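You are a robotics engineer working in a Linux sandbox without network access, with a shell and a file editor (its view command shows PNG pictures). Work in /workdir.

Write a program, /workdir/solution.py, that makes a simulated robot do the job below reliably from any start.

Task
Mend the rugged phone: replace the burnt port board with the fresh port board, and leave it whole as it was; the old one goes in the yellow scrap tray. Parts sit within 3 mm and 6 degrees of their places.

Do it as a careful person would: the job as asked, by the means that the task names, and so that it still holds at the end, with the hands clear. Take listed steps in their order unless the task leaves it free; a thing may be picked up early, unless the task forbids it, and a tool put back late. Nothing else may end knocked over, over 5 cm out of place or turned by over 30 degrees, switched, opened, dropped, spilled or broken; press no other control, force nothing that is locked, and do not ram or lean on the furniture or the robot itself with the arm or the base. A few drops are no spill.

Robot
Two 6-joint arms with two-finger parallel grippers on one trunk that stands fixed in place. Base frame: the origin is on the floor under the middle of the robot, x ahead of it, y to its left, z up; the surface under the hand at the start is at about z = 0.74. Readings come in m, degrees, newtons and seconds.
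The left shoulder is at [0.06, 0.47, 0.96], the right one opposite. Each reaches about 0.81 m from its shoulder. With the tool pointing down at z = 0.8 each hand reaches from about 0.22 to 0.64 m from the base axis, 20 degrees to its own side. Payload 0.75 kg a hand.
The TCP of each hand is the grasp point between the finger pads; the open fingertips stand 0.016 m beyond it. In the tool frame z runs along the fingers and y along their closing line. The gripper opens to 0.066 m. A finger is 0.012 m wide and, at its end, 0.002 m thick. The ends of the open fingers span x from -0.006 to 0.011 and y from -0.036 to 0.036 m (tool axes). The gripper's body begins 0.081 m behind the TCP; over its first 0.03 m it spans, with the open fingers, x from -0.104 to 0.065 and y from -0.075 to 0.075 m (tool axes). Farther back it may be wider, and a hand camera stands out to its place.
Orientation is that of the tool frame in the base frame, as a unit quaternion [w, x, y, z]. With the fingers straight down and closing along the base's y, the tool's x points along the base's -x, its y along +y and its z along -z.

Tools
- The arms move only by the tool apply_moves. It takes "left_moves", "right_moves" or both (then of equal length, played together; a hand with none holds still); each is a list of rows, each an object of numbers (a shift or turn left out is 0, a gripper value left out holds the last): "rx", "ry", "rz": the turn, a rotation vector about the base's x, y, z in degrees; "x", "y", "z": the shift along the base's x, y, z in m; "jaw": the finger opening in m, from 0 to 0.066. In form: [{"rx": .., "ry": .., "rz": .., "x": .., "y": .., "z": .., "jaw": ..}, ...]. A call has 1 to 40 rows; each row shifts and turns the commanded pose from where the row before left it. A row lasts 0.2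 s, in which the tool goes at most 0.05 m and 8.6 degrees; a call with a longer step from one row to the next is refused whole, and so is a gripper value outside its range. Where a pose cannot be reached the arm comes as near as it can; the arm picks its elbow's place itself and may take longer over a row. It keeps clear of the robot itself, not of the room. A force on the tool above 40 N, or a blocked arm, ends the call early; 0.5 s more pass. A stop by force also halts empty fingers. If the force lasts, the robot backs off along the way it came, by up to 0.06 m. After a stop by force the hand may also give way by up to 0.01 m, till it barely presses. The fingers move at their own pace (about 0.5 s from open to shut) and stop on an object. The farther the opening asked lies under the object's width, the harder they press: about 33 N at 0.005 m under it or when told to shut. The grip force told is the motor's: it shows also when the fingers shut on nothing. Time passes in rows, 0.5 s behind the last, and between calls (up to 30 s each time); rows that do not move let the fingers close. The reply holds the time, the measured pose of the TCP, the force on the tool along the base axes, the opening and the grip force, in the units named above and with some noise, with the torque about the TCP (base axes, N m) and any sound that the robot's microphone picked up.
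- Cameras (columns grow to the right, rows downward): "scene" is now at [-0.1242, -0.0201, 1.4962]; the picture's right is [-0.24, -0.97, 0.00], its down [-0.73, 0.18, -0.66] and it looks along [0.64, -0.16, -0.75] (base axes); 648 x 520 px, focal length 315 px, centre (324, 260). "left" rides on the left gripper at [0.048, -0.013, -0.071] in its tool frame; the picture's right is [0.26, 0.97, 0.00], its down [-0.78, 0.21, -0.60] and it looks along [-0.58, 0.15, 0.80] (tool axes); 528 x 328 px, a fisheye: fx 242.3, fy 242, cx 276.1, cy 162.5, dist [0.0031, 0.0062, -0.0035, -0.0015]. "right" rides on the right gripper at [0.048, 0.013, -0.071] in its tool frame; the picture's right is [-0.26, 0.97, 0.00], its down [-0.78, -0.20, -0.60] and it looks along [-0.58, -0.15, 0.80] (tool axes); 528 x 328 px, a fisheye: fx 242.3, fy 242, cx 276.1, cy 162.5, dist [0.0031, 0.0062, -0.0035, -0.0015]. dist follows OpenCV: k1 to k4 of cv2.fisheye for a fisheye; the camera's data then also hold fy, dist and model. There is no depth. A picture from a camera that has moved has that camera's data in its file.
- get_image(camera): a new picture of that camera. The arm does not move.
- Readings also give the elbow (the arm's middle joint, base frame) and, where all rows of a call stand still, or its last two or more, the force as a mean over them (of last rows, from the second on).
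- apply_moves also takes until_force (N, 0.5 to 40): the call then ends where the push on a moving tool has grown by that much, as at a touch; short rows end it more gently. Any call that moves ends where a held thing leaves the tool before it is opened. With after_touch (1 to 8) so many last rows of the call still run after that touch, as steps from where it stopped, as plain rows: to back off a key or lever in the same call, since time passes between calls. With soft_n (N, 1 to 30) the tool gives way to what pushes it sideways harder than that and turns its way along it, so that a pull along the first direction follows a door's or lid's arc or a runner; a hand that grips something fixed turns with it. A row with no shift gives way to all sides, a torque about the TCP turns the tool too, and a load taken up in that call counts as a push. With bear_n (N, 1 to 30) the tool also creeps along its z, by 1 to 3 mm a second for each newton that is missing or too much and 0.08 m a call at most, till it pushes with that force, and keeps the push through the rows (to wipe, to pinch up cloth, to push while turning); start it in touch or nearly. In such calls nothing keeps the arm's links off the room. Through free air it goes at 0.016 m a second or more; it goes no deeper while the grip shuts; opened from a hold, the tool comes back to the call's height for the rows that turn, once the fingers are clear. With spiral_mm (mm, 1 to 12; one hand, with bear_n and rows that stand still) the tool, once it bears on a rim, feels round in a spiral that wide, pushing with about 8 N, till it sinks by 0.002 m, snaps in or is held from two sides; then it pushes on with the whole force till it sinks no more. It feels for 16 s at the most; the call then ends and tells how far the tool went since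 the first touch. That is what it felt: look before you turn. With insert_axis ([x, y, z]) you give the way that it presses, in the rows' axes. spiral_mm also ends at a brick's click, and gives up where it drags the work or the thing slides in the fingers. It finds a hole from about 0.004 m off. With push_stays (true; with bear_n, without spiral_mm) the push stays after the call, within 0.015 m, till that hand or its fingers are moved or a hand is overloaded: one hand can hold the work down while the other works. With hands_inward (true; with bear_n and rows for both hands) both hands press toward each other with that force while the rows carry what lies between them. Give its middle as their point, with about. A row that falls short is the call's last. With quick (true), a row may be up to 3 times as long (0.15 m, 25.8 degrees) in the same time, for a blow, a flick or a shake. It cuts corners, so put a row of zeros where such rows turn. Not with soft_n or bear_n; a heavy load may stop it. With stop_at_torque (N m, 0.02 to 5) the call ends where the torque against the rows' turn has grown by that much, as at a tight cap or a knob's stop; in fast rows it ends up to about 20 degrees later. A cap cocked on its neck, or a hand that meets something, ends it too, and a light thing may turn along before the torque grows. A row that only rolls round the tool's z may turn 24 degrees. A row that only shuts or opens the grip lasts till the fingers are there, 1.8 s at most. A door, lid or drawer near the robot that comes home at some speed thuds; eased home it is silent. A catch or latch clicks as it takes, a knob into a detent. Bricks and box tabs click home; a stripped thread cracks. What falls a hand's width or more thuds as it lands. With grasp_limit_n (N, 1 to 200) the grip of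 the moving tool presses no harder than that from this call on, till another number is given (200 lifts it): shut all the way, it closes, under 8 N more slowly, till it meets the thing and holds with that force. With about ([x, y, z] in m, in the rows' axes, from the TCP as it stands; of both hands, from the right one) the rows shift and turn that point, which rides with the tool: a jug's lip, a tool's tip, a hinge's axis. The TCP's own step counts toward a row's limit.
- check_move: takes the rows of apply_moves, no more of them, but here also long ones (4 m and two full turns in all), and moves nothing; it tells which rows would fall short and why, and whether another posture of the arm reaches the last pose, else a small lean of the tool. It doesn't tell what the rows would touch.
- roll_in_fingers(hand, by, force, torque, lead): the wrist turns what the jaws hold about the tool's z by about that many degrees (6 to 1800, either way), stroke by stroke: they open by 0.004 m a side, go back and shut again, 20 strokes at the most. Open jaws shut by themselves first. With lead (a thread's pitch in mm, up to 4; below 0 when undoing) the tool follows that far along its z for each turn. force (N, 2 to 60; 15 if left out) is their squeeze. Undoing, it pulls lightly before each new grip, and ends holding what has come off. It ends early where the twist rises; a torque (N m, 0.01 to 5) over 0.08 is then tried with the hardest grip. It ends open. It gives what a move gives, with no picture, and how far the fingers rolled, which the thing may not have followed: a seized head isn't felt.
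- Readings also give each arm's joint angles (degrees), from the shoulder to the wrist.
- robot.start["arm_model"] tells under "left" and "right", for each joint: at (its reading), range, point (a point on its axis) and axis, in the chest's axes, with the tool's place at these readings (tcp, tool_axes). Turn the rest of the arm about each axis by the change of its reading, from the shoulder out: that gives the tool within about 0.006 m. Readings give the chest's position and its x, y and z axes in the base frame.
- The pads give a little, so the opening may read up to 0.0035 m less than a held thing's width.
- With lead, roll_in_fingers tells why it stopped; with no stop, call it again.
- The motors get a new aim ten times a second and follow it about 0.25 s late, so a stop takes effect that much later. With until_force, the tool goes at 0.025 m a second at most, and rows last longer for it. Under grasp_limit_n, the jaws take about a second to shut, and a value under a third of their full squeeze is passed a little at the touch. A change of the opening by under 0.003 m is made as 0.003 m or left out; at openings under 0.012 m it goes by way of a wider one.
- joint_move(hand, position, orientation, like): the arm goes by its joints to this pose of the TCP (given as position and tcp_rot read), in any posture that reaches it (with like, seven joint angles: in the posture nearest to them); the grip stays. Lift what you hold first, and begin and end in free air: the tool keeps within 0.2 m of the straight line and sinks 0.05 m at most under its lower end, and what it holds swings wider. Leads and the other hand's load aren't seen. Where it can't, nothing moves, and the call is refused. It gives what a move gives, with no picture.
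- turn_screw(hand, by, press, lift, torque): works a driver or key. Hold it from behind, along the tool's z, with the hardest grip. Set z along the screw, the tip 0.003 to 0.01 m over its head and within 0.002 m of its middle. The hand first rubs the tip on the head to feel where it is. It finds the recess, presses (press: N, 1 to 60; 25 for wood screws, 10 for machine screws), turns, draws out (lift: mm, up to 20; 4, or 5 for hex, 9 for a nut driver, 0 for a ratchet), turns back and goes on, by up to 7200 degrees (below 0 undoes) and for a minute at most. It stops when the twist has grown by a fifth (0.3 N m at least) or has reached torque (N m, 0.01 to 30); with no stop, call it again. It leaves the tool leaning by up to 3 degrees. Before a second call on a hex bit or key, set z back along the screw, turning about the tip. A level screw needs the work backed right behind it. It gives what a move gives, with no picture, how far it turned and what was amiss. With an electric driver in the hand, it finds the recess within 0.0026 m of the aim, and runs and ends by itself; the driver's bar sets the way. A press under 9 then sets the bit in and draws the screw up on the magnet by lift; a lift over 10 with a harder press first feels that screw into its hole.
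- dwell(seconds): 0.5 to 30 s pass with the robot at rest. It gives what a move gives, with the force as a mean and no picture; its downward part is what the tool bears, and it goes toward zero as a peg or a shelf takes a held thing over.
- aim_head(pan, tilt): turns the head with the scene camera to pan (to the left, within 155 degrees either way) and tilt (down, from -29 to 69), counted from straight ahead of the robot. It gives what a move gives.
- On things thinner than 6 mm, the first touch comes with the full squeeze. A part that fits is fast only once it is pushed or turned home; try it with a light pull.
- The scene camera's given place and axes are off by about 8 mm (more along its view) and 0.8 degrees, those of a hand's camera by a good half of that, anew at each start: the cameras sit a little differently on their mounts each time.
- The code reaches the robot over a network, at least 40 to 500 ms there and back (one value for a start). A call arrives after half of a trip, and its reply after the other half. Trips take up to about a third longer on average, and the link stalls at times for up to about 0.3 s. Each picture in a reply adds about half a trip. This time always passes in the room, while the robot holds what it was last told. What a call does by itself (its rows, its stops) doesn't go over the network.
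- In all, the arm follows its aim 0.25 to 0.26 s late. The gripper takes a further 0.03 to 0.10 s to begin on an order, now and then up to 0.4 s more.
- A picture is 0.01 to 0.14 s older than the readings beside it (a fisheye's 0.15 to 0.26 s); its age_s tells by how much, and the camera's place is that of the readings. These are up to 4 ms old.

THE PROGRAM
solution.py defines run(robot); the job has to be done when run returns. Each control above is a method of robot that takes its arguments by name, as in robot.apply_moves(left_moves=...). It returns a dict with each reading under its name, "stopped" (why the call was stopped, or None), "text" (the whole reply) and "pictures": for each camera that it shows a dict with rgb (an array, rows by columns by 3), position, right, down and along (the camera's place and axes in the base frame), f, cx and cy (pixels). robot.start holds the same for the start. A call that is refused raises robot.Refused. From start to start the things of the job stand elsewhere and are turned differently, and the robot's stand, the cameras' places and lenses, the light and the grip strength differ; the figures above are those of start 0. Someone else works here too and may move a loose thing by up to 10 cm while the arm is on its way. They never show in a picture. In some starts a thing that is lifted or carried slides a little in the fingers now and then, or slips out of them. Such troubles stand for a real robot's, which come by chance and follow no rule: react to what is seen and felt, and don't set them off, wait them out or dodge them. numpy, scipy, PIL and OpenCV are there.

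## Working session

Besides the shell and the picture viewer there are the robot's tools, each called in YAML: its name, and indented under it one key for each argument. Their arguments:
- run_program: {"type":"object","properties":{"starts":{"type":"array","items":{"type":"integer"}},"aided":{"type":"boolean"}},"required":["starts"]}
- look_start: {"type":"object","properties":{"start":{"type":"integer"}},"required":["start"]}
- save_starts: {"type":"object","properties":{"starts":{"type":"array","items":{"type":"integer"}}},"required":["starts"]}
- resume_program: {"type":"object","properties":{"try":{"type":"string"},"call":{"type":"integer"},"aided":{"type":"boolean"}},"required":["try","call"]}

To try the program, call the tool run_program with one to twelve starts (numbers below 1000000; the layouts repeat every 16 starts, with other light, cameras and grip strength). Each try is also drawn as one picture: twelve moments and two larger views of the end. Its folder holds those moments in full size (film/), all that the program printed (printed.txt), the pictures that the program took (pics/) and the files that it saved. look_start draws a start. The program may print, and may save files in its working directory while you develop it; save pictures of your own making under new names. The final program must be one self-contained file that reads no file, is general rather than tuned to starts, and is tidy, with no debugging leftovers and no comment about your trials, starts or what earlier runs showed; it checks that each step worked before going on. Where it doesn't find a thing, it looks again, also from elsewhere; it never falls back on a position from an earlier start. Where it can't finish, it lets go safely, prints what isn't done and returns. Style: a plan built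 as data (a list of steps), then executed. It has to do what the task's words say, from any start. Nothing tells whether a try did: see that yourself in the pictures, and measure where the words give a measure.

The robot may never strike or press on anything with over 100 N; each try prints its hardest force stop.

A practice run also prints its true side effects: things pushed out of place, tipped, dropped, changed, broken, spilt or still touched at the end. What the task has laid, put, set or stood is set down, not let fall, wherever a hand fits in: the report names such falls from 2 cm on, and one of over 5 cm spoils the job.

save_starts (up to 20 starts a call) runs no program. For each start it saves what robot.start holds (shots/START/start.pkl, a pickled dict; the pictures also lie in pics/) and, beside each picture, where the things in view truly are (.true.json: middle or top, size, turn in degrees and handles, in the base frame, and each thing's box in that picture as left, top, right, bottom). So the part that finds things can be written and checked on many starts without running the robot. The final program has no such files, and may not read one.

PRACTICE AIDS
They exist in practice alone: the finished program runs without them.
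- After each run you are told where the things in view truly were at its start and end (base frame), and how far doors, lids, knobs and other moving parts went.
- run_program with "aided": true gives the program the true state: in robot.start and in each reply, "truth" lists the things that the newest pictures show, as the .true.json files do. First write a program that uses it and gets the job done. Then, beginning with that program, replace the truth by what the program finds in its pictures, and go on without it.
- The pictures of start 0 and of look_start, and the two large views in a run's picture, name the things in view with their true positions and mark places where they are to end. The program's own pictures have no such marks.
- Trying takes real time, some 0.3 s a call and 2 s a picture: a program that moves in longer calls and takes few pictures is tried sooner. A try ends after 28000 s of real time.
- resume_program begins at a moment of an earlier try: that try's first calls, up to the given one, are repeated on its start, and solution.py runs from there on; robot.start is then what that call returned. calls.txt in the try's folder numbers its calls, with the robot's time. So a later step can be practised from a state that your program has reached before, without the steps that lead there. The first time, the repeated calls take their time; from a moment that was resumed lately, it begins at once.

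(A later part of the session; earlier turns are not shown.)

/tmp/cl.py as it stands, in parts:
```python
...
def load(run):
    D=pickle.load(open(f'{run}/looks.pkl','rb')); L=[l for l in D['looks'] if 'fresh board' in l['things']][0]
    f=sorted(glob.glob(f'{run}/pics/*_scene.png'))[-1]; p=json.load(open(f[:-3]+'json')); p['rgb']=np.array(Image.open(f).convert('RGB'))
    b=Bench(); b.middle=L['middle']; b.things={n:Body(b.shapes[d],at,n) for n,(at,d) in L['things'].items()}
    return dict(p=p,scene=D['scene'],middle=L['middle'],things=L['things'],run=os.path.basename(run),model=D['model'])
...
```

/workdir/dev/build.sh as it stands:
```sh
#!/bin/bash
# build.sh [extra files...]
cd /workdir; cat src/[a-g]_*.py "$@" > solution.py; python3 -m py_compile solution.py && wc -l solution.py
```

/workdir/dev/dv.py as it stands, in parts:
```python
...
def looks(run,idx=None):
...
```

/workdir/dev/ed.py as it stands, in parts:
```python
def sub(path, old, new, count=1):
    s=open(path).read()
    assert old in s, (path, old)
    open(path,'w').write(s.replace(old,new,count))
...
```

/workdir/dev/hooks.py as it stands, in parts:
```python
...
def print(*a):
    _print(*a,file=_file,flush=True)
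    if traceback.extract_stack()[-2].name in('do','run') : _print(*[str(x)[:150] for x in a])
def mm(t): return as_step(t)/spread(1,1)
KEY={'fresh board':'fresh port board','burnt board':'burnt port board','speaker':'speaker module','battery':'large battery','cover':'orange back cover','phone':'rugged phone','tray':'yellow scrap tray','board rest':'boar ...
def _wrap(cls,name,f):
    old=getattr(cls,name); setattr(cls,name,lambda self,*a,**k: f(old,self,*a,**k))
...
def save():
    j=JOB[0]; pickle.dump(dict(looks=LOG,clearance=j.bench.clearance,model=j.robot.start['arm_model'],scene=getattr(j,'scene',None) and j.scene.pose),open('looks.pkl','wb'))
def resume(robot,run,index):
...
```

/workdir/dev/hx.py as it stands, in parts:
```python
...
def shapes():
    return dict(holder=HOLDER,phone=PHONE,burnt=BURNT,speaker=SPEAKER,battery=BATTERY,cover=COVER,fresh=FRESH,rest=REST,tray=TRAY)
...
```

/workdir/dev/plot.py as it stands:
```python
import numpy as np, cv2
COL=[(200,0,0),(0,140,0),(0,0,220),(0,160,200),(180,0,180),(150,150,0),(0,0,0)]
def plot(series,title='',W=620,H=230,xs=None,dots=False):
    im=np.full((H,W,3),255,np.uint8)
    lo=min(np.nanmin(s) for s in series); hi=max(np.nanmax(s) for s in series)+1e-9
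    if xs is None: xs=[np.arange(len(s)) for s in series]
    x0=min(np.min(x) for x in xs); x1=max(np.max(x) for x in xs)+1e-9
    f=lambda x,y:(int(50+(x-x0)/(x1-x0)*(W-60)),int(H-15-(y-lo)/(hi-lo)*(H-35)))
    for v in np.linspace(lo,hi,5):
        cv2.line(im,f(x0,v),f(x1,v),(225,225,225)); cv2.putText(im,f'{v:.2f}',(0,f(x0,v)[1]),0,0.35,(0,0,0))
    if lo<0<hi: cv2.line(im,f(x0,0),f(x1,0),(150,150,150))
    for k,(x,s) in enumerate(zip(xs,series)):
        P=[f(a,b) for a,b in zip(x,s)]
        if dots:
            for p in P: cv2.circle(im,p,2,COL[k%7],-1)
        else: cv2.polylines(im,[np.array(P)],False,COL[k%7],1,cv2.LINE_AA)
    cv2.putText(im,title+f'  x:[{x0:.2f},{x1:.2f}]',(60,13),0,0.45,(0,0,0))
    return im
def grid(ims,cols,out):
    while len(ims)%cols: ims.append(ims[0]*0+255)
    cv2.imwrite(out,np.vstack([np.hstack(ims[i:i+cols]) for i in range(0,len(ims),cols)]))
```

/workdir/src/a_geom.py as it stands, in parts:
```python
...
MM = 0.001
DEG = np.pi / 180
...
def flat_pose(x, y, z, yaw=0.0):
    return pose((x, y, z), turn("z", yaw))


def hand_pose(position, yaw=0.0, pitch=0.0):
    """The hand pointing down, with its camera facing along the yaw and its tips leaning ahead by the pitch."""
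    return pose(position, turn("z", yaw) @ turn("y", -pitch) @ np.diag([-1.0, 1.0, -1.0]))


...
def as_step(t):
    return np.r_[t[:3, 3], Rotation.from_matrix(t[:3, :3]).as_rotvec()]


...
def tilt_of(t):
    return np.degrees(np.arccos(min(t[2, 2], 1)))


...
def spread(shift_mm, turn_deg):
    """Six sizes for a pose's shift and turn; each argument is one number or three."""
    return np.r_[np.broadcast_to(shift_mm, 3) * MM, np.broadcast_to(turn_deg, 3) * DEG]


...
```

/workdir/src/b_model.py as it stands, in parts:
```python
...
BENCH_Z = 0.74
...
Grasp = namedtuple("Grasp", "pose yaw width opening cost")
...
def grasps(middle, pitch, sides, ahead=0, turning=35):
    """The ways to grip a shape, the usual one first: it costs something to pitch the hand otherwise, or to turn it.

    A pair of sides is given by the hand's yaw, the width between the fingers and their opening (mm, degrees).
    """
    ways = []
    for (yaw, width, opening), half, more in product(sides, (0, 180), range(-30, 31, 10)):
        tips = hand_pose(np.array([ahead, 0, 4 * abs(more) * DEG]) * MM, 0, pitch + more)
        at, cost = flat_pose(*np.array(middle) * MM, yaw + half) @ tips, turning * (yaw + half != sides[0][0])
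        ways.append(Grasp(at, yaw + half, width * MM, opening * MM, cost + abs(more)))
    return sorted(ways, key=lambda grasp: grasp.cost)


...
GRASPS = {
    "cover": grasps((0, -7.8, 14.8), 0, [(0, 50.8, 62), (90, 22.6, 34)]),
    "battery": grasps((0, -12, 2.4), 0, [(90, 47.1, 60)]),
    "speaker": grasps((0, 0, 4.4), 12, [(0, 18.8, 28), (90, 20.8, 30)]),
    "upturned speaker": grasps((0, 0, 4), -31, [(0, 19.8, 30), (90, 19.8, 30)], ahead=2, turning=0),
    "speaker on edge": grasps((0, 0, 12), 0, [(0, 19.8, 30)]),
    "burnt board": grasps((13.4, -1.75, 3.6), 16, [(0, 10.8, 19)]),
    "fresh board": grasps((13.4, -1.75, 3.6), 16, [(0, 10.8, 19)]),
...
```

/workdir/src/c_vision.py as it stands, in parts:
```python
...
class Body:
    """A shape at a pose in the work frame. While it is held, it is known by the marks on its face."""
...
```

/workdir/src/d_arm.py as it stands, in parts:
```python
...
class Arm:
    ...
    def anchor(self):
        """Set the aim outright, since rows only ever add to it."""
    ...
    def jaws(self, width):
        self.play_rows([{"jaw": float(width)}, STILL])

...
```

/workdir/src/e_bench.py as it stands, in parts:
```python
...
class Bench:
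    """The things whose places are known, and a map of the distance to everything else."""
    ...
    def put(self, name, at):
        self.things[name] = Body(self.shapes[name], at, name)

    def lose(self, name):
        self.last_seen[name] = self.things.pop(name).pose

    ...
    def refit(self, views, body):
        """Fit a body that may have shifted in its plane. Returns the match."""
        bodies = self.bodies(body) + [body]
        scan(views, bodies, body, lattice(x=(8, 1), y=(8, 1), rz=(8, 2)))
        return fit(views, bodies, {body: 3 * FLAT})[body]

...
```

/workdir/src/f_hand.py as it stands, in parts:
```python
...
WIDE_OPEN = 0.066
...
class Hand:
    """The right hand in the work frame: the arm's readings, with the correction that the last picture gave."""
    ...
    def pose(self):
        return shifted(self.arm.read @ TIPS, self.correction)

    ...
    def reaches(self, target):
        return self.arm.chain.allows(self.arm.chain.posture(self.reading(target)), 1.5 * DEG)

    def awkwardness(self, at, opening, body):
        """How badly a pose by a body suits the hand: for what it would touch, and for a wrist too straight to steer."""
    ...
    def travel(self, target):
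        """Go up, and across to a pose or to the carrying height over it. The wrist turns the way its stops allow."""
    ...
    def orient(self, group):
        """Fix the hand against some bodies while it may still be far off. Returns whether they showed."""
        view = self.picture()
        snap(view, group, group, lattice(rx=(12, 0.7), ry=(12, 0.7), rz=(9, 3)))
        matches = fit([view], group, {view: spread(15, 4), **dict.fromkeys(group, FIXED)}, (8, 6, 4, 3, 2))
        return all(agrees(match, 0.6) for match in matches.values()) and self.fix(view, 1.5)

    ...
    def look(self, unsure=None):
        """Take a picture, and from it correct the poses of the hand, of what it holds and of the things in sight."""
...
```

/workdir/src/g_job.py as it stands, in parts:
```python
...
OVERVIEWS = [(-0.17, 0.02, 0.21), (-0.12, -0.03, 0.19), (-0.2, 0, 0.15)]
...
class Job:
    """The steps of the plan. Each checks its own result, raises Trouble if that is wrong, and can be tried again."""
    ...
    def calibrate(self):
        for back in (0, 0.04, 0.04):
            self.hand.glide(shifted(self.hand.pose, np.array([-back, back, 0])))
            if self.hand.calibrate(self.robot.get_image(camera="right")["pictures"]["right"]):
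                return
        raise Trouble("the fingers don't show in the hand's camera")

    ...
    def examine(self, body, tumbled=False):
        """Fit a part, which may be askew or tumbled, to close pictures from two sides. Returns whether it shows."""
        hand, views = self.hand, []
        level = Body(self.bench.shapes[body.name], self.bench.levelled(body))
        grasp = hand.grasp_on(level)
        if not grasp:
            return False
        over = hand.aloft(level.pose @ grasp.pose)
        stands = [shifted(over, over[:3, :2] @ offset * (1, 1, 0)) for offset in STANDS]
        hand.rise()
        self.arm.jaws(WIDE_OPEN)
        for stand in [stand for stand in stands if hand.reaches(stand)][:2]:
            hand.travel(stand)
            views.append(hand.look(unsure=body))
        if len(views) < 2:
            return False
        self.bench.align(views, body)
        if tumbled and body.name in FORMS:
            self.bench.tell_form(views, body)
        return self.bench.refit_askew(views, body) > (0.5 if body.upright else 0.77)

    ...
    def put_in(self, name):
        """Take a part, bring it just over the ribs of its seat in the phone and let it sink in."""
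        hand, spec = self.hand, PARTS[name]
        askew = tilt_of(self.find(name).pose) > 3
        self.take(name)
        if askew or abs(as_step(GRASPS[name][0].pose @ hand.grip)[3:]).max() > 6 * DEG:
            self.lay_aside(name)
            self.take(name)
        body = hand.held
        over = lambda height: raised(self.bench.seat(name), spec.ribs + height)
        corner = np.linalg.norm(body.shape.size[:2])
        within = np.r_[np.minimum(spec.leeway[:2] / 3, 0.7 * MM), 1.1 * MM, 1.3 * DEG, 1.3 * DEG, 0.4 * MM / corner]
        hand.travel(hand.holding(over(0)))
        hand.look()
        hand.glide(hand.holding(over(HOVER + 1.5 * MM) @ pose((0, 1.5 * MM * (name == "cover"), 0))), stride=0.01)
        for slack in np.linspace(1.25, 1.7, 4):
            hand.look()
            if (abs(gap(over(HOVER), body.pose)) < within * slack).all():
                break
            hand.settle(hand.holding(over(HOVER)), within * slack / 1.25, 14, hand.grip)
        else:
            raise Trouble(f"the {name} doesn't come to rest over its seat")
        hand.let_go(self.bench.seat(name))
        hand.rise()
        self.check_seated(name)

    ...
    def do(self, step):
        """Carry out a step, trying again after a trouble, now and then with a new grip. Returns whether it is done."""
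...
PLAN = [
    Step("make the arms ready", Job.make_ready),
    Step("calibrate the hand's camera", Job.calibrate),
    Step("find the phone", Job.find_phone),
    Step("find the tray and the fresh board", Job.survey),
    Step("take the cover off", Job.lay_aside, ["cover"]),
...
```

View /workdir/pics/s2.png

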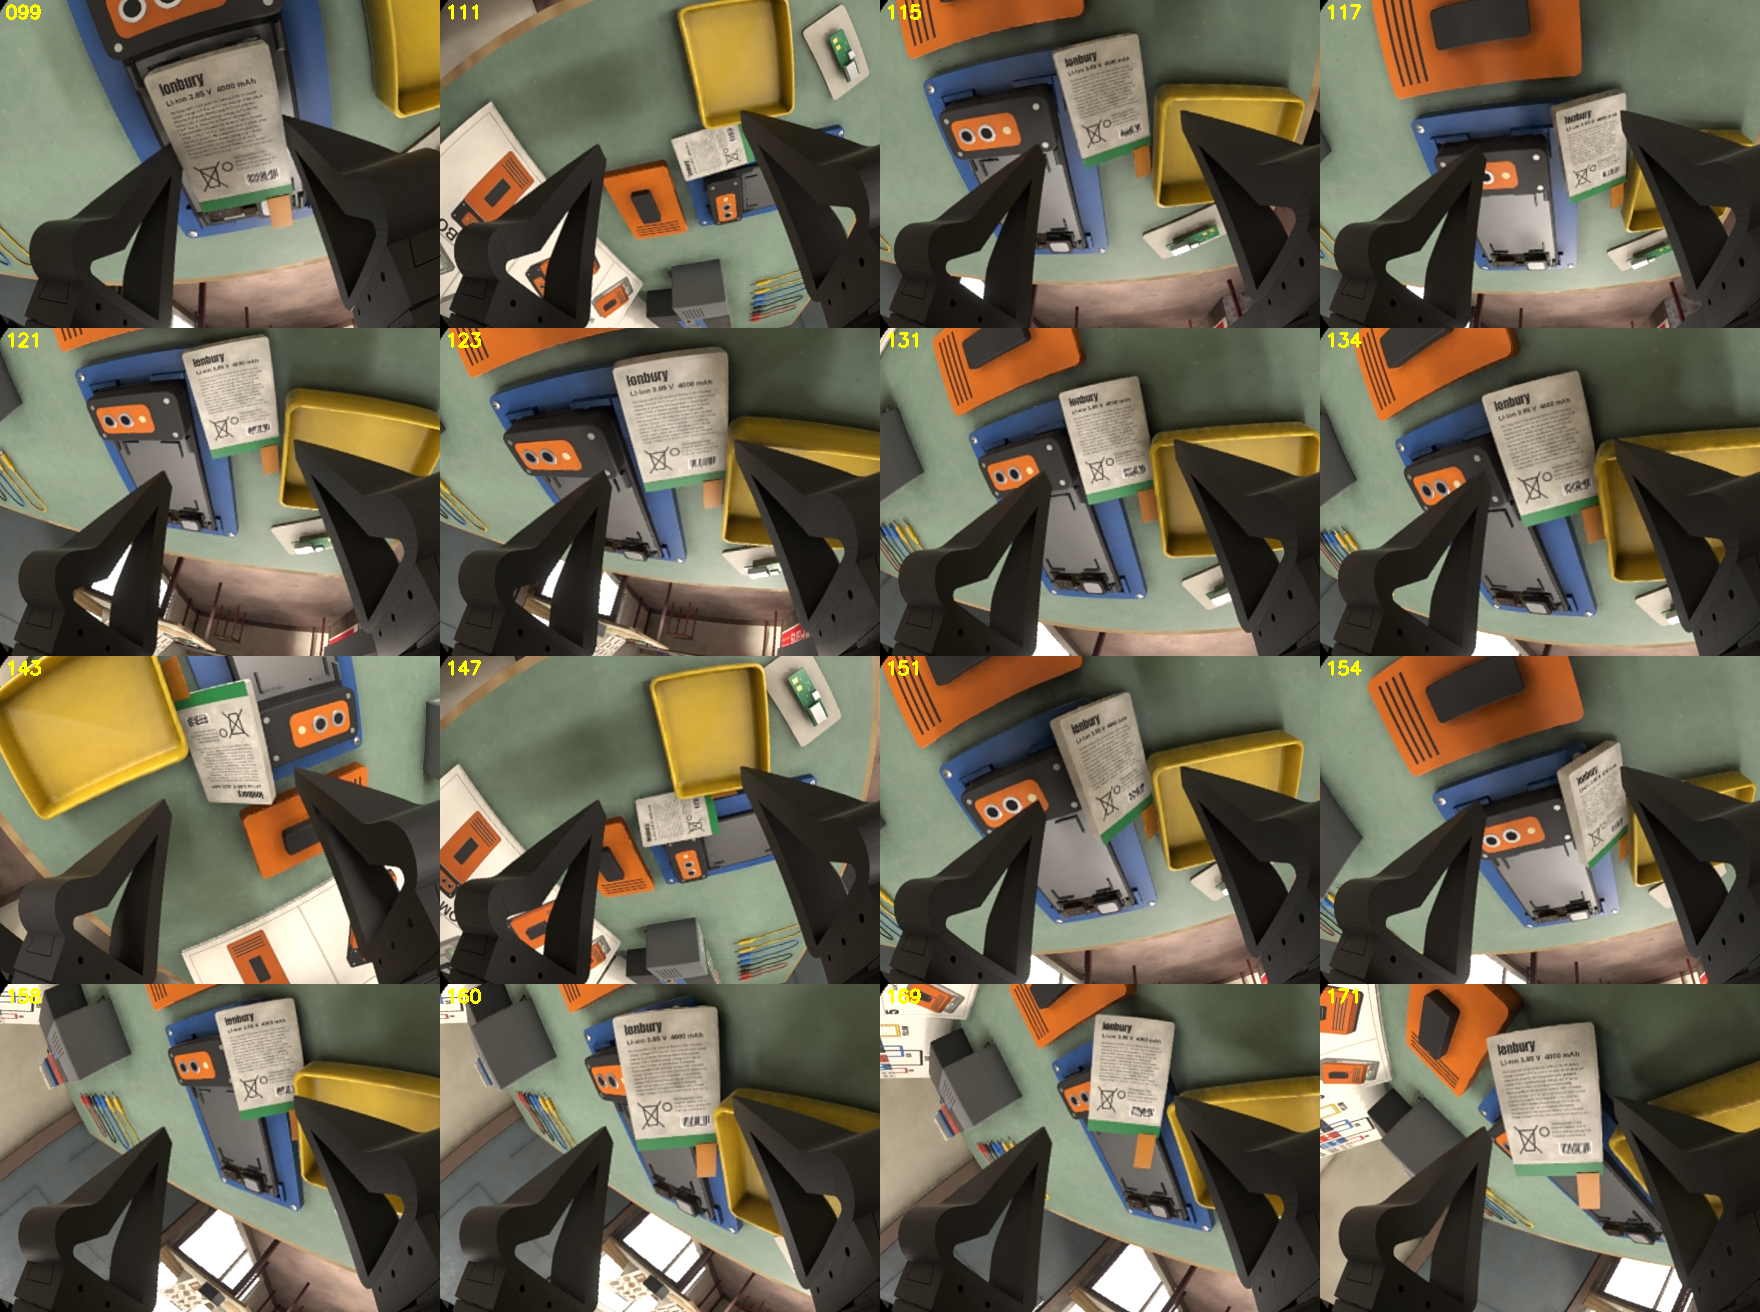

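```bash
cd /workdir && sed -n 105,200p src/c_vision.py; for f in runs/*/looks.pkl; do n=${f#*start}; n=${n%/*}; if [ $((n%16)) = 2 ]; then echo $f; fi; done | tail -4; cat runs/074_start178/pics/115_right.json | head -30; cat dev/ed.py
```

```text
class Shape:
    """A solid built of upright blocks, with points along its edges."""

    def __init__(self, name):
        self.name, self.grasps, blocks = name, GRASPS.get(name), SHAPES[name]
        solid = [block for block in blocks if "hollow" not in block]
        self.blocks = np.array([block[:7] for block in solid], float) * MM
        self.colours = np.array([COLOURS[block[7]] for block in solid], float)
        points, tangents, self.solids = [], [], []
        for block in blocks:
            x, y, width, length, radius, bottom, top = np.array(block[:7]) * MM
            ring, along = outline(width, length, radius)
            rings = [np.c_[ring + (x, y), np.full(len(ring), z)] for z in (top, bottom)]
            self.solids.append(np.vstack(rings))
            for edge in rings[:0 if "plain" in block else 2 if "foot" in block else 1]:
                points.append(edge)
                tangents.append(np.c_[along, np.zeros(len(ring))])
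        self.points, self.tangents = np.vstack(points), np.vstack(tangents)
        self.size = abs(np.vstack(self.solids)).max(0)
        self.blur, self.shade = (2, 1) if any("soft" in block for block in blocks) else (1, SIDE_SHADE)

    def cast(self, origin, rays):
        """Distance and colour of what each ray meets first."""
        x, y, width, length, radius, bottom, top = self.blocks.T
        half = np.c_[width, length, top - bottom] / 2
        start = origin - np.c_[x, y, (top + bottom) / 2]
        rays = np.where(abs(rays) < 1e-9, 1e-9, rays)
        middle, reach = -start / rays[:, None], half / abs(rays)[:, None]
        enter, leave = middle - reach, (middle + reach).min(-1)
        depth, level = enter.max(-1), enter.argmax(-1) == 2
        depth[(depth > leave) | (leave < 0)] = np.inf
        i, j = np.nonzero(np.isfinite(depth))
        hit = start[j, :2] + rays[i, :2] * depth[i, j, None]
        inner = half[j, :2] - radius[j, None]
        corner = (abs(hit) > inner).all(1) & (np.linalg.norm(abs(hit) - inner, axis=1) > radius[j])
        i, j, off = i[corner], j[corner], (hit - np.sign(hit) * inner)[corner]
        a, b = (rays[i, :2] ** 2).sum(1), (off * rays[i, :2]).sum(1)
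        root = b * b - a * ((off ** 2).sum(1) - radius[j] ** 2)
        farther = depth[i, j] - (b + np.sqrt(np.maximum(root, 0))) / a
        depth[i, j] = np.where((root > 0) & (b < 0) & (farther < leave[i, j]), farther, np.inf)
        level[i, j] = False
        rows, first = np.arange(len(rays)), depth.argmin(1)
        return depth[rows, first], self.colours[first] * np.where(level[rows, first], 1, self.shade)[:, None]


class Fingers:
    """The fingers at some opening, in the hand's frame, whose origin lies between their tips."""

    blur = 1

    def __init__(self, width):
        sides, half = [np.array([1, side, 1]) * MM for side in (-1, 1)], np.array([0, width / 2 / MM, 0])
        points, tangents = [], []
        for side in sides:
            for start, end, count in FINGER_EDGES:
                points.append((np.linspace(start, end, count) + half) * side)
                tangents.append(np.tile(np.subtract(start, end) * side * side[1], (count, 1)))
        self.points, tangents = np.vstack(points), np.vstack(tangents)
        self.tangents = tangents / np.linalg.norm(tangents, axis=1, keepdims=True)
        cuts = np.array(FINGER_CUTS, float)
        cuts = np.vstack([np.linspace(cuts[0], cuts[1], 6)[:-1], cuts[1:]])
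        rings = np.stack([cuts[:, [x, y, 0]] for x in (1, 2) for y in (3, 4)], 1) + half
        self.solids = [pair * side for side in sides for pair in np.concatenate([rings[1:], rings[:-1]], 1)]


class Body:
    """A shape at a pose in the work frame. While it is held, it is known by the marks on its face."""

    def __init__(self, shape, at, name=None):
        self.shape, self.pose, self.name, self.marks, self.failed_yaws = shape, at, name, None, []

    @property
    def upright(self):
        return self.shape.name == self.name

    def solids(self):
        return [apply(self.pose, corners) for corners in self.shape.solids]


def cast(bodies, origin, rays):
    """Distance and colour that the bodies, or the bench behind them, show along some rays."""
    depth, colour = np.full(len(rays), np.inf), np.tile(np.array(COLOURS["bench"], float), (len(rays), 1))
    for body in bodies:
        d, c = body.shape.cast(apply(inverse(body.pose), origin), rays @ body.pose[:3, :3])
        colour[d < depth] = c[d < depth]
        depth = np.minimum(depth, d)
    return depth, colour


def heights(bodies, places):
    """The height of the bodies, or of the bench, at some places."""
    origin = places.mean(0) + (0, 0, 50)
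    rays = (places - origin) / np.linalg.norm(places - origin, axis=1, keepdims=True)
    return np.maximum(origin[2] + cast(bodies, origin, rays)[0] * rays[:, 2], BENCH_Z)
runs/053_start2/looks.pkl
runs/054_start2/looks.pkl
runs/062_start114/looks.pkl
runs/064_start2/looks.pkl
{"position": [0.4222, -0.2447, 0.8805], "right": [-0.9827, 0.1834, 0.0241], "down": [0.1599, 0.7767, 0.6094], "along": [0.093, 0.6027, -0.7926], "f": 242.3, "cx": 276.1, "cy": 162.5, "fy": 242.0, "dist": [0.0031, 0.0062, -0.0035, -0.0015], "model": "fisheye", "age_s": 0.212}def sub(path, old, new, count=1):
    s=open(path).read()
    assert old in s, (path, old)
    open(path,'w').write(s.replace(old,new,count))
A,B,C,D,E,F,G=[f'/workdir/src/{n}.py' for n in 'a_geom b_model c_vision d_arm e_bench f_hand g_job'.split()]
```

```bash
cd /workdir && cat > dev/res178.py <<'E'


def _grasp_on(old,h,body):
    g=old(h,body)
    if g: print('      GRASP',body.name,mm(g.pose)[:3].round(0),g.yaw,'cost',g.cost,'awk %.0f'%h.awkwardness(body.pose@g.pose,g.opening,body),'tilt %.0f'%tilt_of(body.pose))
    return g
_wrap(Hand,'grasp_on',_grasp_on)
def main(robot):
    D=pickle.load(open('/workdir/runs/064_start2/looks.pkl','rb')); robot.start['arm_model']=D['model']
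    j=Job(robot); b,h=j.bench,j.hand
    L=[l for l in D['looks'] if 'fresh board' in l['things']][0]
    b.clearance,b.middle=D['clearance'],L['middle']
    for n,(at,d) in L['things'].items(): b.things[n]=Body(b.shapes[d],at,n)
    b.lose('battery'); b.last_seen['battery']=b.last_seen['battery']@pose((-0.05,-0.07,0.02))
    b.put('cover',flat_pose(*(b.middle+(-0.001,-0.156)),BENCH_Z,-90)); j.arm.heard=['pop']
    j.arm.anchor(); j.arm.jaws(WIDE_OPEN)
    h.travel(hand_pose(np.r_[b.middle,BENCH_Z]+OVERVIEWS[0]))
    h.calibrate(robot.get_image(camera="right")["pictures"]["right"])
    print(h.orient([b.things['holder'],b.things['phone']]))
    v=h.look()
    for n in('cover','tray'): b.refit([v],b.things[n])
    for step in PLAN[5:6]: j.do(step)
E
dev/build.sh dev/hooks.py dev/res178.py
```

```text
1785 solution.py
```

resume_program:
  try: "074_start178"
  call: 88
  aided: true

```text
start 178: the program ran to its end; ended at 331 s after 125 calls; force stops 0; side effects: rugged scrap was pushed out of place; picture: runs/075_start178/film.png
truly, at the start (base frame, m): fresh port board middle [0.354, -0.047, 0.756], turned -153.0 degrees; orange back cover middle [0.5, -0.116, 0.768], turned 180.0 degrees; yellow scrap tray top [0.357, -0.163, 0.744], turned -176.0 degrees; yellow scrap tray middle [0.357, -0.163, 0.752], turned -176.0 degrees; rugged phone middle [0.5, -0.135, 0.759], turned 180.0 degrees; board rest middle [0.354, -0.047, 0.746], turned -153.0 degrees; leaflet middle [0.527, -0.493, 0.873], turned -174.0 degrees
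truly, at the end (base frame, m): fresh port board middle [0.359, -0.033, 0.756], turned -159.0 degrees; speaker module middle [0.485, -0.074, 0.762], turned 180.0 degrees; large battery middle [0.388, -0.274, 0.745], turned 180.0 degrees; orange back cover middle [0.499, -0.291, 0.751], turned 90.0 degrees; burnt port board middle [0.501, -0.074, 0.761], turned 180.0 degrees; yellow scrap tray top [0.385, -0.119, 0.744], turned 180.0 degrees; yellow scrap tray middle [0.385, -0.119, 0.752], turned 180.0 degrees; rugged phone middle [0.5, -0.135, 0.759], turned -180.0 degrees; leaflet middle [0.527, -0.493, 0.873], turned -174.0 degrees; board rest middle [0.359, -0.032, 0.746], turned -159.0 degrees
take the battery out: something holds the hand back
take the battery out: the battery isn't where it was
take the battery out: the battery isn't where it was
take the battery out: something holds the hand back
take the battery out: the battery isn't where it was
```

```bash
cd /workdir && grep -v "   refit " runs/075_start178/log.txt | cut -c1-210 | head -70
```

```text
      mount True [ 10.6   2.1 -10.8   0.1  -0.    0.1]
True
  130 #6 L0 main tips [-159.8   17.7  196.4] dc [ 0.1  0.1  0.1  0.  -0.   0. ] hold:0.81/421 phon:0.84/1028 cove:0.98/187 spea:0.67/81 burn:0.85/48 tray:0.43/220 boar:1.00/146 fres:0.91/130
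== take the battery out (t=130, call 6)
  136 #9 L1 find tips [-139.8  -50.3  111.4] dc [-0.4 -0.7  0.3  0.1  0.3  0.4] hold:0.70/266 phon:0.83/574 cove:0.99/261 tray:0.99/140 boar:1.00/123 fres:0.85/124
      locate battery [ 440.4 -184.8  747.6    0.2  -18.6    5.6]
      GRASP None [  0. -12.   2.] 90 cost 0 awk 246 tilt 0
  144 #12 L2 examine tips [-70.6 -64.2  46.1] dc [-1.3  0.8  0.7  0.2  0.5 -0.1] hold:0.81/323 phon:0.85/732 cove:0.97/122 spea:0.87/78 burn:0.96/46 tray:0.84/162 boar:1.00/77 fres:0.91/94
  146 #14 L3 examine tips [ -41.7 -103.4   46.2] dc [ 0.   0.4  0.1 -0.1  0.2  0. ] hold:0.74/284 phon:0.85/752 cove:0.99/199 spea:0.85/79 burn:0.90/67 tray:0.38/81 boar:1.00/64 fres:0.78/73
         refit_askew battery 0.88/0 [-69.  -52.5  -2.7   0.  -17.8   5.8] [([0.43, -0.188, 0.753], -174.0, 18)]
      GRASP battery [  0. -12.   4.] 90 cost 30 awk 170 tilt 18
  151 #17 L4 pick_up tips [-80.9 -61.3  56.7] dc [-3.1  2.8 -0.6 -0.7 -2.   0.1] hold:0.92/285 phon:0.83/808 cove:1.00/12 spea:0.89/80 burn:0.74/39 tray:0.90/123 boar:0.94/51 fres:0.69/54 batt:0.77/186
  154 #19 L5 pick_up tips [-70.  -58.7  27.7] dc [-0.5  0.4  0.3  0.1 -0.2  0.1] hold:0.96/290 phon:0.81/663 cove:0.98/43 spea:0.84/79 burn:0.36/14 tray:0.05/105 boar:0.10/39 fres:0.45/44 batt:0.50/206
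take the battery out: something holds the hand back
      GRASP battery [  0. -12.   4.] 90 cost 30 awk 132 tilt 18
  163 #26 L6 pick_up tips [-77.3 -64.2  55.7] dc [ 0.4 -0.1 -0.  -0.2  0.2 -0.2] hold:0.97/299 phon:0.78/746 cove:1.00/46 spea:0.80/80 burn:0.70/54 tray:0.00/129 boar:0.88/40 batt:0.44/194
  166 #28 L7 pick_up tips [-65.4 -57.7  22.6] dc [ 0.1  1.   0.5 -0.1 -0.1 -0.1] hold:0.86/266 phon:0.62/610 cove:0.99/91 spea:0.62/77 burn:0.69/45 tray:0.00/65 boar:0.00/20 batt:0.08/206
take the battery out: the battery isn't where it was
  176 #33 L8 find tips [-145.2  -55.3   99.5] dc [ 4.1 -6.2 -1.   0.9  1.3  0.4] hold:0.50/228 phon:0.67/559 cove:0.99/296 tray:0.00/139 boar:0.91/139 fres:0.84/124
      locate battery [ 456.1 -178.8  755.6   -1.9  -39.4   -3.2]
      GRASP None [  0. -12.   2.] 90 cost 0 awk 146 tilt 0
  184 #36 L9 examine tips [-57.9 -57.7  40.6] dc [-0.9  2.4  0.9 -0.   0.5 -0.2] hold:0.77/355 phon:0.85/699 cove:0.99/184 spea:0.85/78 burn:0.86/64 tray:0.00/114 boar:1.00/52 fres:0.56/25
  188 #39 L10 examine tips [ -33.4 -100.7   48.1] dc [-0.2 -0.  -0.1 -0.   0.1  0. ] hold:0.73/315 phon:0.88/766 cove:0.99/203 spea:0.87/78 burn:0.91/67 tray:0.00/72 boar:1.00/39
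         refit_askew battery 0.83/0 [-53.2 -45.6   4.9  -1.  -41.   -3.2] [([0.444, -0.181, 0.76], 177.0, 41)]
      GRASP battery [  0. -12.   4.] 90 cost 20 awk 140 tilt 41
  196 #42 L11 pick_up tips [-76.  -48.7  72.6] dc [ 0.3  3.8  1.  -2.5 -1.5 -0.8] hold:0.95/213 phon:0.81/727 spea:0.76/80 burn:0.93/57 tray:0.00/53 batt:0.76/167
  199 #44 L12 pick_up tips [-59.1 -47.4  34.7] dc [-0.6  0.9  0.3  0.1 -0.2  0.1] hold:0.47/221 phon:0.46/602 spea:0.78/80 burn:0.65/49 tray:0.00/27 batt:0.19/181
take the battery out: the battery isn't where it was
  208 #49 L13 find tips [-140.9  -55.3   96.9] dc [ 1.1 -7.9 -2.8  2.5  0.9  1.2] hold:0.52/231 phon:0.56/565 cove:0.99/271 tray:0.00/131 boar:0.90/134 fres:0.84/124
      locate battery [ 467.9 -181.6  764.5    4.9  -41.4  -15.8]
      GRASP None [  0. -12.   2.] 90 cost 0 awk 157 tilt 0
  215 #52 L14 examine tips [-49.4 -59.3  54. ] dc [-0.3  2.7  1.2  0.   0.7 -0.4] hold:0.78/359 phon:0.80/699 cove:0.98/286 spea:0.95/78 burn:0.79/62 tray:0.00/149 boar:0.45/38
  219 #55 L15 examine tips [ -39.6 -105.    58.9] dc [-0.2 -0.1  0.3 -0.1  0.1  0. ] hold:0.81/300 phon:0.84/770 cove:0.98/267 spea:0.84/79 burn:0.92/64 tray:0.01/144
         refit_askew battery 0.90/0 [-41.8 -48.1  15.1   6.  -42.9 -15.9] [([0.455, -0.183, 0.769], 158.0, 43)]
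      GRASP battery [  0. -12.   3.] 90 cost 10 awk 48 tilt 43
  227 #58 L16 pick_up tips [-65.6 -56.3  85.5] dc [ 2.   2.7  2.3 -2.6  0.4 -0.8] hold:0.90/203 phon:0.82/638 cove:0.98/186 spea:0.88/81 burn:0.65/55 tray:0.00/80 batt:0.95/152
  230 #60 L17 pick_up tips [-53.5 -57.   31. ] dc [-0.2  0.5  0.1 -0.1 -0.1  0.1] hold:0.72/184 phon:0.67/506 cove:0.96/210 spea:0.84/73 burn:0.58/48 tray:0.00/27 batt:0.12/204
take the battery out: something holds the hand back
      GRASP battery [  0. -12.   3.] 90 cost 10 awk 17 tilt 43
  246 #71 L18 pick_up tips [-68.7 -62.6  83.1] dc [ 0.1 -0.5  0.1  0.  -0.1  0.1] hold:0.85/207 phon:0.79/434 cove:1.00/240 spea:0.79/24 burn:0.74/50 tray:0.00/78 batt:0.76/169
  249 #73 L19 pick_up tips [-56.6 -63.8  24. ] dc [ 0.2  0.4 -0.2  0.1  0.2  0.1] hold:0.87/121 phon:0.66/400 cove:0.98/311 spea:0.64/81 burn:0.70/46 tray:0.00/22 batt:0.62/204
         settle H1.8,1.5,-0.5,-1.1 H2.2,0.9,0.1,-0.1 H1.9,0.4,0.2,-0.0 H1.4,-2.1,0.1,-0.4 H1.0,-2.0,0.4,-0.2 H-3.3,2.4,-0.3,0.8 H-2.5,0.8,-0.2,0.0 H-0.2,-2.0,-0.0,-0.2 -> [ 0.6  0.3  1.5 -0.3 -0.1  0.2] wind 0.
  261 #82 L20 pick_up tips [-56.  -63.4  22.1] dc [ 0.2 -0.1  0.2  0.  -0.1 -0.1] hold:0.86/111 phon:0.69/365 cove:0.98/314 spea:0.73/74 burn:0.64/44 tray:0.00/19 batt:0.55/206
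take the battery out: the battery isn't where it was
  269 #87 L21 find tips [-131.4  -57.2  107.6] dc [-1.7 -4.3 -2.8  2.3 -1.   0.6] hold:0.54/298 phon:0.61/548 cove:1.00/255 tray:0.00/126 boar:0.10/107 fres:0.27/120
      locate battery [ 466.3 -184.5  764.8    1.9  -32.6  -29.6]
      GRASP None [  0. -12.   4.] 90 cost 20 awk 115 tilt 0
  277 #90 L22 examine tips [-53.5 -61.2  51. ] dc [-2.1  2.3 -0.6 -0.5 -0.6  0. ] hold:0.66/270 phon:0.89/608 cove:0.96/248 spea:0.82/80 burn:0.83/53 tray:0.00/86 boar:0.08/91 fres:0.12/101
  281 #93 L23 examine tips [ -51.9 -104.5   58.1] dc [-0.3  0.5  0.3  0.   0.1  0.1] hold:0.95/212 phon:0.87/527 cove:0.97/273 spea:0.79/71 burn:0.87/53 tray:0.00/113 boar:0.09/76 fres:0.17/84
         refit_askew battery 0.57/0 [-41.1 -52.2  13.5   3.6 -32.3 -28.1] [([0.455, -0.187, 0.77], 143.0, 42)]
      GRASP battery [  0. -12.   2.] 90 cost 0 awk 0 tilt 32
  288 #96 L24 pick_up tips [-62.6 -59.7  70.8] dc [ 3.1  0.5  2.2 -1.5  1.2 -0.4] hold:0.93/196 phon:0.81/591 cove:0.99/253 spea:0.89/73 burn:0.68/53 tray:0.00/67 batt:0.78/189
  292 #98 L25 pick_up tips [-56.4 -62.1  21.1] dc [ 0.1  0.4 -0.1 -0.1 -0.   0.1] hold:0.82/153 phon:0.72/454 cove:0.97/311 spea:0.86/79 burn:0.60/45 tray:0.00/25 batt:0.51/206
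         settle H1.9,0.9,2.9,0.8 H-0.8,-1.9,-2.0,-0.3 H1.0,1.3,2.8,0.4 -> [-0.6 -1.2 -1.6 -0.2  0.2 -0.1] wind 0.7
  297 #102 L26 pick_up tips [-53.8 -59.9  25.6] dc [ 0.1  0.1  0.  -0.1 -0.1  0. ] hold:0.88/146 phon:0.73/500 cove:0.99/290 spea:0.84/80 burn:0.70/46 tray:0.00/25 batt:0.52/206
  300 #104 L27 pick_up tips [-49.  -63.3  13.3] dc [ 0.2 -0.1  0.   0.1  0.1 -0. ] hold:0.81/132 phon:0.72/411 cove:0.95/303 spea:0.81/80 burn:0.67/46 tray:0.00/24 batt:0.48/206
         settle H1.2,1.3,1.6,0.1 H-0.6,-1.4,-3.0,0.1 H-0.4,0.7,1.2,-0.3 H-0.3,0.1,-1.2,0.1 -> [-0.3 -0.3  0.  -0.1  0.  -0.2] wind 0.8
         settle H-0.6,-0.3,-2.2,-0.3 -> [-0.7  0.2  0.6  0.1  0.2 -0.3] wind 0.7
  311 #113 L28 hold tips [-47.3 -62.7  11.9] dc [ 0.1  0.2 -0.   0.  -0.  -0. ] hold:0.89/98 phon:0.71/302 cove:0.99/299 spea:0.81/74 burn:0.73/49 tray:0.00/24 batt:0.51/187
  314 #115 L29 pick_up tips [-48.2 -63.2  25.8] dc [-0.2 -0.2  0.1 -0.1  0.   0. ] batt:1.00/393 hold:0.99/101 phon:0.79/170 cove:0.97/280 spea:0.83/60 burn:0.79/34 tray:0.00/32
         held [ -0.  -11.5   0.2] at [-43.  -53.1  27.7   3.1 -32.6 -28.4] w 0.0476 [([0.454, -0.187, 0.783], 145.0, 39)]
  321 #118 L30 look_round tips [-112.8 -157.3   34.1] dc [-2.3 -3.1 -1.   2.5  0.2  0.8] batt:0.91/393 hold:0.56/245 phon:0.78/303 cove:0.90/347 spea:0.80/81 burn:0.84/37 tray:0.00/78 boar:0.11/79 fres:0.21/111
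         held [ -0.  -11.5   0.2] at [-112.9 -145.9   34.4    2.3    0.4    0.5] w 0.0476 [([0.388, -0.28, 0.79], 180.0, 7)]
  324 #120 L31 lower tips [-113.5 -152.3   -4. ] dc [ 0.3  0.1  0.1  0.1  0.3 -0.1] batt:1.00/393 hold:0.50/198 phon:0.52/276 cove:0.96/303 spea:0.67/42 burn:0.53/30 tray:0.02/86 boar:0.02/42 fres:0.28/105
         held [ -0.  -11.5   0.2] at [-113.4 -140.8   -4.2   -0.1    0.8   -0.2] w 0.0476 [([0.387, -0.275, 0.752], 179.0, 6)]
  326 #122 L32 lower tips [-111.7 -152.4   -7.8] dc [-0.1 -0.  -0.1 -0.1  0.1  0. ] batt:1.00/393 hold:0.52/202 phon:0.54/261 cove:0.95/298 burn:0.53/15 tray:0.01/93 boar:0.05/40 fres:0.26/105
         SLID [ -0. -11.   0.] at [-111.7 -141.4   -8.2   -2.2    0.5    0.2] w 0.0476 [([0.388, -0.275, 0.748], 180.0, 6)]
         RELEASE battery [ 0.    0.    1.76 -2.18  0.48  0.01]
  331 #125 L33 set_down tips [-109.5 -150.8   48.4] dc [ 0.2 -0.5 -0.1 -0.2 -0.2  0.1] hold:0.74/296 phon:0.79/451 cove:0.85/368 spea:0.88/80 burn:0.92/64 tray:0.00/105 boar:0.05/119 fres:0.26/112 batt:0.80/206
```

```bash
cd /workdir && cat dev/dv.py | head -40; cat > /tmp/a1.py <<'E'
import pickle,sys,time
src=''.join(open(f'/workdir/src/{n}.py').read() for n in 'a_geom b_model c_vision d_arm e_bench f_hand g_job'.split())
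exec(src)
np.set_printoptions(precision=1,suppress=True,linewidth=200)
D=pickle.load(open('/workdir/runs/075_start178/looks.pkl','rb')); L=D['looks'][4]
st=pickle.load(open('/workdir/shots/2/start.pkl','rb'))
class R: start=st
b=Bench(); h=Hand(R,b); b.clearance,b.middle=D['clearance'],L['middle']
for n,(at,d) in L['things'].items(): b.things[n]=Body(b.shapes[d],at,n)
h.correction=L['correction']; body=b.things['battery']
for opening in(60,54):
  for half in(0,180):
    print('opening',opening,'half',half)
    for more in range(-30,31,10):
        row=[]
        for s in range(-36,37,9):
            at=body.pose@flat_pose(0,-0.012,0.0024,90+half)@hand_pose(np.array([s,0,4*abs(more)*DEG])*MM,0,more)
            row.append(h.awkwardness(at,opening*MM,body) if h.reaches(at) else -1)
        print(more,np.array(row).round())
E
python3 /tmp/a1.py
```

```text
import os,sys,pickle,glob,time; sys.path.insert(0,'/workdir/dev')
from plot import *
for f in ('a_geom','b_model','c_vision','d_arm','e_bench','f_hand'): exec(open(f'{os.environ.get("SRC","/workdir/src")}/{f}.py').read())
np.set_printoptions(precision=3, suppress=True, linewidth=170)
def draw(view,bodies,sc=2,crop=None,dots=True,gamma=1.0,flip=True):
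    im=(255*(view.rgb[...,::-1]/255.)**gamma).astype(np.uint8)
    im=cv2.resize(im,None,fx=sc,fy=sc,interpolation=cv2.INTER_CUBIC)
    if dots:
      for b in bodies:
        e=edges_of(view,b,bodies); e.find(2); er=e.errors()
        for p,w,r in zip(e.pixels,e.weights,er):
            cv2.circle(im,tuple((((p+0.5)*sc-0.5)*16).round().astype(int)),14,(0,255,0) if w>0 and abs(r)<0.7 else (0,255,255) if w>0 and abs(r)<1.2 else (255,0,255),-1,cv2.LINE_AA,4)
    if crop is not None:
        x0,y0,x1,y1=[int(c*sc) for c in crop]; im=im[y0:y1,x0:x1]
    return np.ascontiguousarray(im[::-1,::-1]) if flip else im
def ortho(view,T,xr,yr,z,res=0.15,gamma=1.0,step=10):
    xs=np.arange(xr[0],xr[1],res); ys=np.arange(yr[1],yr[0],-res)
    X,Y=np.meshgrid(xs,ys); P=apply(T,np.stack([X,Y,X*0+z],-1)*MM)
    im=sample(view.rgb,view.project(P),cv2.INTER_CUBIC)[...,::-1]
    im=np.ascontiguousarray((255*(im/255.)**gamma).astype(np.uint8))
    for x in range(int(np.ceil(xr[0]/step))*step,int(xr[1]),step):
        u=int(round((x-xr[0])/res)); cv2.putText(im,str(x),(u+2,12),0,0.4,(0,255,255)); cv2.line(im,(u,0),(u,8),(0,255,255))
        for y in range(int(np.ceil(yr[0]/step))*step,int(yr[1]),step):
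            v=int(round((yr[1]-y)/res)); cv2.putText(im,str(y),(2,v-2),0,0.4,(0,255,255)); cv2.drawMarker(im,(u,v),(0,255,255),0,5)
    return im
def logviews(path):
    out=[]; last=None
    for tag,r,c in pickle.load(open(path,'rb')):
        if 'right_position' in r: last=r
        if 'pictures' in r and 'right' in r['pictures'] and 'right_position' not in r:
            v=View(r['pictures']['right']); v.read=last; v.tag=tag; v.truth=r.get('truth'); out.append(v)
    return out
from scipy.optimize import least_squares
def bundle(V,build,P,free,reaches=(8,5,3,2,2),verbose=True):
    """build(P,counts)-> {name:(blocks)}; each view has .scene(P)-> list of (name,pose). Fits P[free] and camera poses."""
    for reach in reaches:
        S={n:Shape(b) for n,b in build(P).items()}
        obs=[]
        for v in V:
            names=[n for n,_ in v.scene(P)]; B=[Body(S[n],T) for n,T in v.scene(P)]
opening 60 half 0
-30 [ 50. 106. 162. 199. 201. 220. 222. 223. 243.]
-20 [  0.  49. 119. 189. 191. 215. 216. 218. 242.]
-10 [  0.   0.  74. 180. 182. 210. 211. 212. 241.]
0 [  0.   0.  72. 143. 174. 205. 207. 208. 239.]
10 [ 11.  10.  24. 130. 192. 192. 209. 223. 224.]
20 [ 19.  19.  20.  96. 193. 206. 233. 235. 236.]
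30 [  0.   0.   0.  78. 161. 198. 201. 227. 230.]
opening 60 half 180
-30 [231. 228. 206. 166. 163.  76.   0.   0.   0.]
-20 [239. 238. 213. 197. 196.  97.  20.  20.  19.]
-10 [224. 225. 213. 196. 196.  83.  28.  12.  13.]
0 [239. 208. 206. 205. 174. 143.  72.   0.   0.]
10 [241. 211. 210. 208. 179. 150.  74.   0.   0.]
20 [242. 215. 214. 213. 186. 185.  82.   0.   0.]
30 [243. 220. 218. 217. 194. 193. 127.  40.   0.]
opening 54 half 0
-30 [ 47.  96. 152. 172. 173. 193. 194. 196. 197.]
-20 [  0.  40. 110. 157. 158. 183. 184. 185. 210.]
-10 [  0.   0.  63. 144. 146. 174. 175. 176. 205.]
0 [  0.   0.   0. 134. 135. 166. 168. 169. 200.]
10 [ 11.  10.   8.  89. 152. 151. 151. 172. 183.]
20 [ 19.  19.  20.  21. 151. 153. 173. 200. 201.]
30 [  0.   0.   0.   2. 120. 124. 170. 195. 198.]
opening 54 half 180
-30 [203. 181. 178. 128. 125.   0.   0.   0.   0.]
-20 [206. 205. 180. 158. 156.  21.  20.  20.  19.]
-10 [185. 176. 155. 156. 156.   9.  11.  12.  13.]
0 [200. 169. 168. 166. 135. 104.   0.   0.   0.]
10 [203. 174. 173. 171. 142. 141.   0.   0.   0.]
20 [207. 181. 180. 178. 152. 150.  73.   0.   0.]
30 [190. 189. 188. 186. 164. 162. 118.  30.   0.]
```

```bash
cd /workdir && python3 - <<'E'
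exec(open('dev/ed.py').read())
sub(B,'''    """The ways to grip a shape, the usual one first: it costs something to pitch the hand otherwise, or to turn it.

    A pair of sides is given by the hand's yaw, the width between the fingers and their opening (mm, degrees).
    """
    ways = []
    for (yaw, width, opening), half, more in product(sides, (0, 180), range(-30, 31, 10)):
        tips = hand_pose(np.array([ahead, 0, 4 * abs(more) * DEG]) * MM, 0, pitch + more)
        at, cost = flat_pose(*np.array(middle) * MM, yaw + half) @ tips, turning * (yaw + half != sides[0][0])
        ways.append(Grasp(at, yaw + half, width * MM, opening * MM, cost + abs(more)))
''','''    """The ways to grip a shape, the usual one first: it costs something to turn, pitch or shift the hand from that.

    A pair of sides is given by the hand's yaw, the width between the fingers, their opening, and how far they may be
    shifted along it (mm, degrees).
    """
    ways = []
    for (yaw, width, opening, room), half, more in product(sides, (0, 180), range(-30, 31, 10)):
        for shift in range(-room, room + 1, 9):
            tips = hand_pose(np.array([ahead + shift, 0, 4 * abs(more) * DEG]) * MM, 0, pitch + more)
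            at, cost = flat_pose(*np.array(middle) * MM, yaw + half) @ tips, turning * (yaw + half != sides[0][0])
            ways.append(Grasp(at, yaw + half, width * MM, opening * MM, cost + abs(more) + abs(shift)))
''')
sub(B,'[(0, 50.8, 62), (90, 22.6, 34)]','[(0, 50.8, 62, 0), (90, 22.6, 34, 18)]')
sub(B,'[(90, 47.1, 60)]','[(90, 47.1, 60, 27)]')
sub(B,'[(0, 18.8, 28), (90, 20.8, 30)]','[(0, 18.8, 28, 0), (90, 20.8, 30, 0)]')
sub(B,'[(0, 19.8, 30), (90, 19.8, 30)]','[(0, 19.8, 30, 0), (90, 19.8, 30, 0)]')
sub(B,'[(0, 19.8, 30)]','[(0, 19.8, 30, 0)]')
sub(B,'[(0, 10.8, 19)]','[(0, 10.8, 19, 0)]',2)
sub(G,'if askew or abs(as_step(GRASPS[name][0].pose @ hand.grip)[3:]).max() > 6 * DEG:','if askew or (abs(as_step(GRASPS[name][0].pose @ hand.grip)) > spread(12, 6)).any():')
E
dev/build.sh dev/hooks.py dev/res178.py; awk 'length>120' src/*.py
```

```text
1787 solution.py
```

resume_program:
  try: "074_start178"
  call: 88
  aided: true

```text
start 178: the program ran to its end; ended at 193 s after 46 calls; force stops 0; side effects: none; picture: runs/076_start178/film.png
truly, at the start (base frame, m): fresh port board middle [0.354, -0.047, 0.756], turned -153.0 degrees; orange back cover middle [0.5, -0.116, 0.768], turned 180.0 degrees; yellow scrap tray top [0.357, -0.163, 0.744], turned -176.0 degrees; yellow scrap tray middle [0.357, -0.163, 0.752], turned -176.0 degrees; rugged phone middle [0.5, -0.135, 0.759], turned 180.0 degrees; board rest middle [0.354, -0.047, 0.746], turned -153.0 degrees; leaflet middle [0.527, -0.493, 0.873], turned -174.0 degrees
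truly, at the end (base frame, m): fresh port board middle [0.354, -0.047, 0.756], turned -153.0 degrees; speaker module middle [0.484, -0.074, 0.762], turned 180.0 degrees; large battery middle [0.389, -0.275, 0.745], turned -180.0 degrees; orange back cover middle [0.499, -0.291, 0.751], turned 90.0 degrees; burnt port board middle [0.501, -0.074, 0.761], turned 180.0 degrees; yellow scrap tray top [0.345, -0.161, 0.744], turned 180.0 degrees; yellow scrap tray middle [0.345, -0.161, 0.752], turned 180.0 degrees; rugged phone middle [0.5, -0.135, 0.759], turned 180.0 degrees; leaflet middle [0.527, -0.493, 0.873], turned -174.0 degrees; board rest middle [0.354, -0.047, 0.746], turned -153.0 degrees
```

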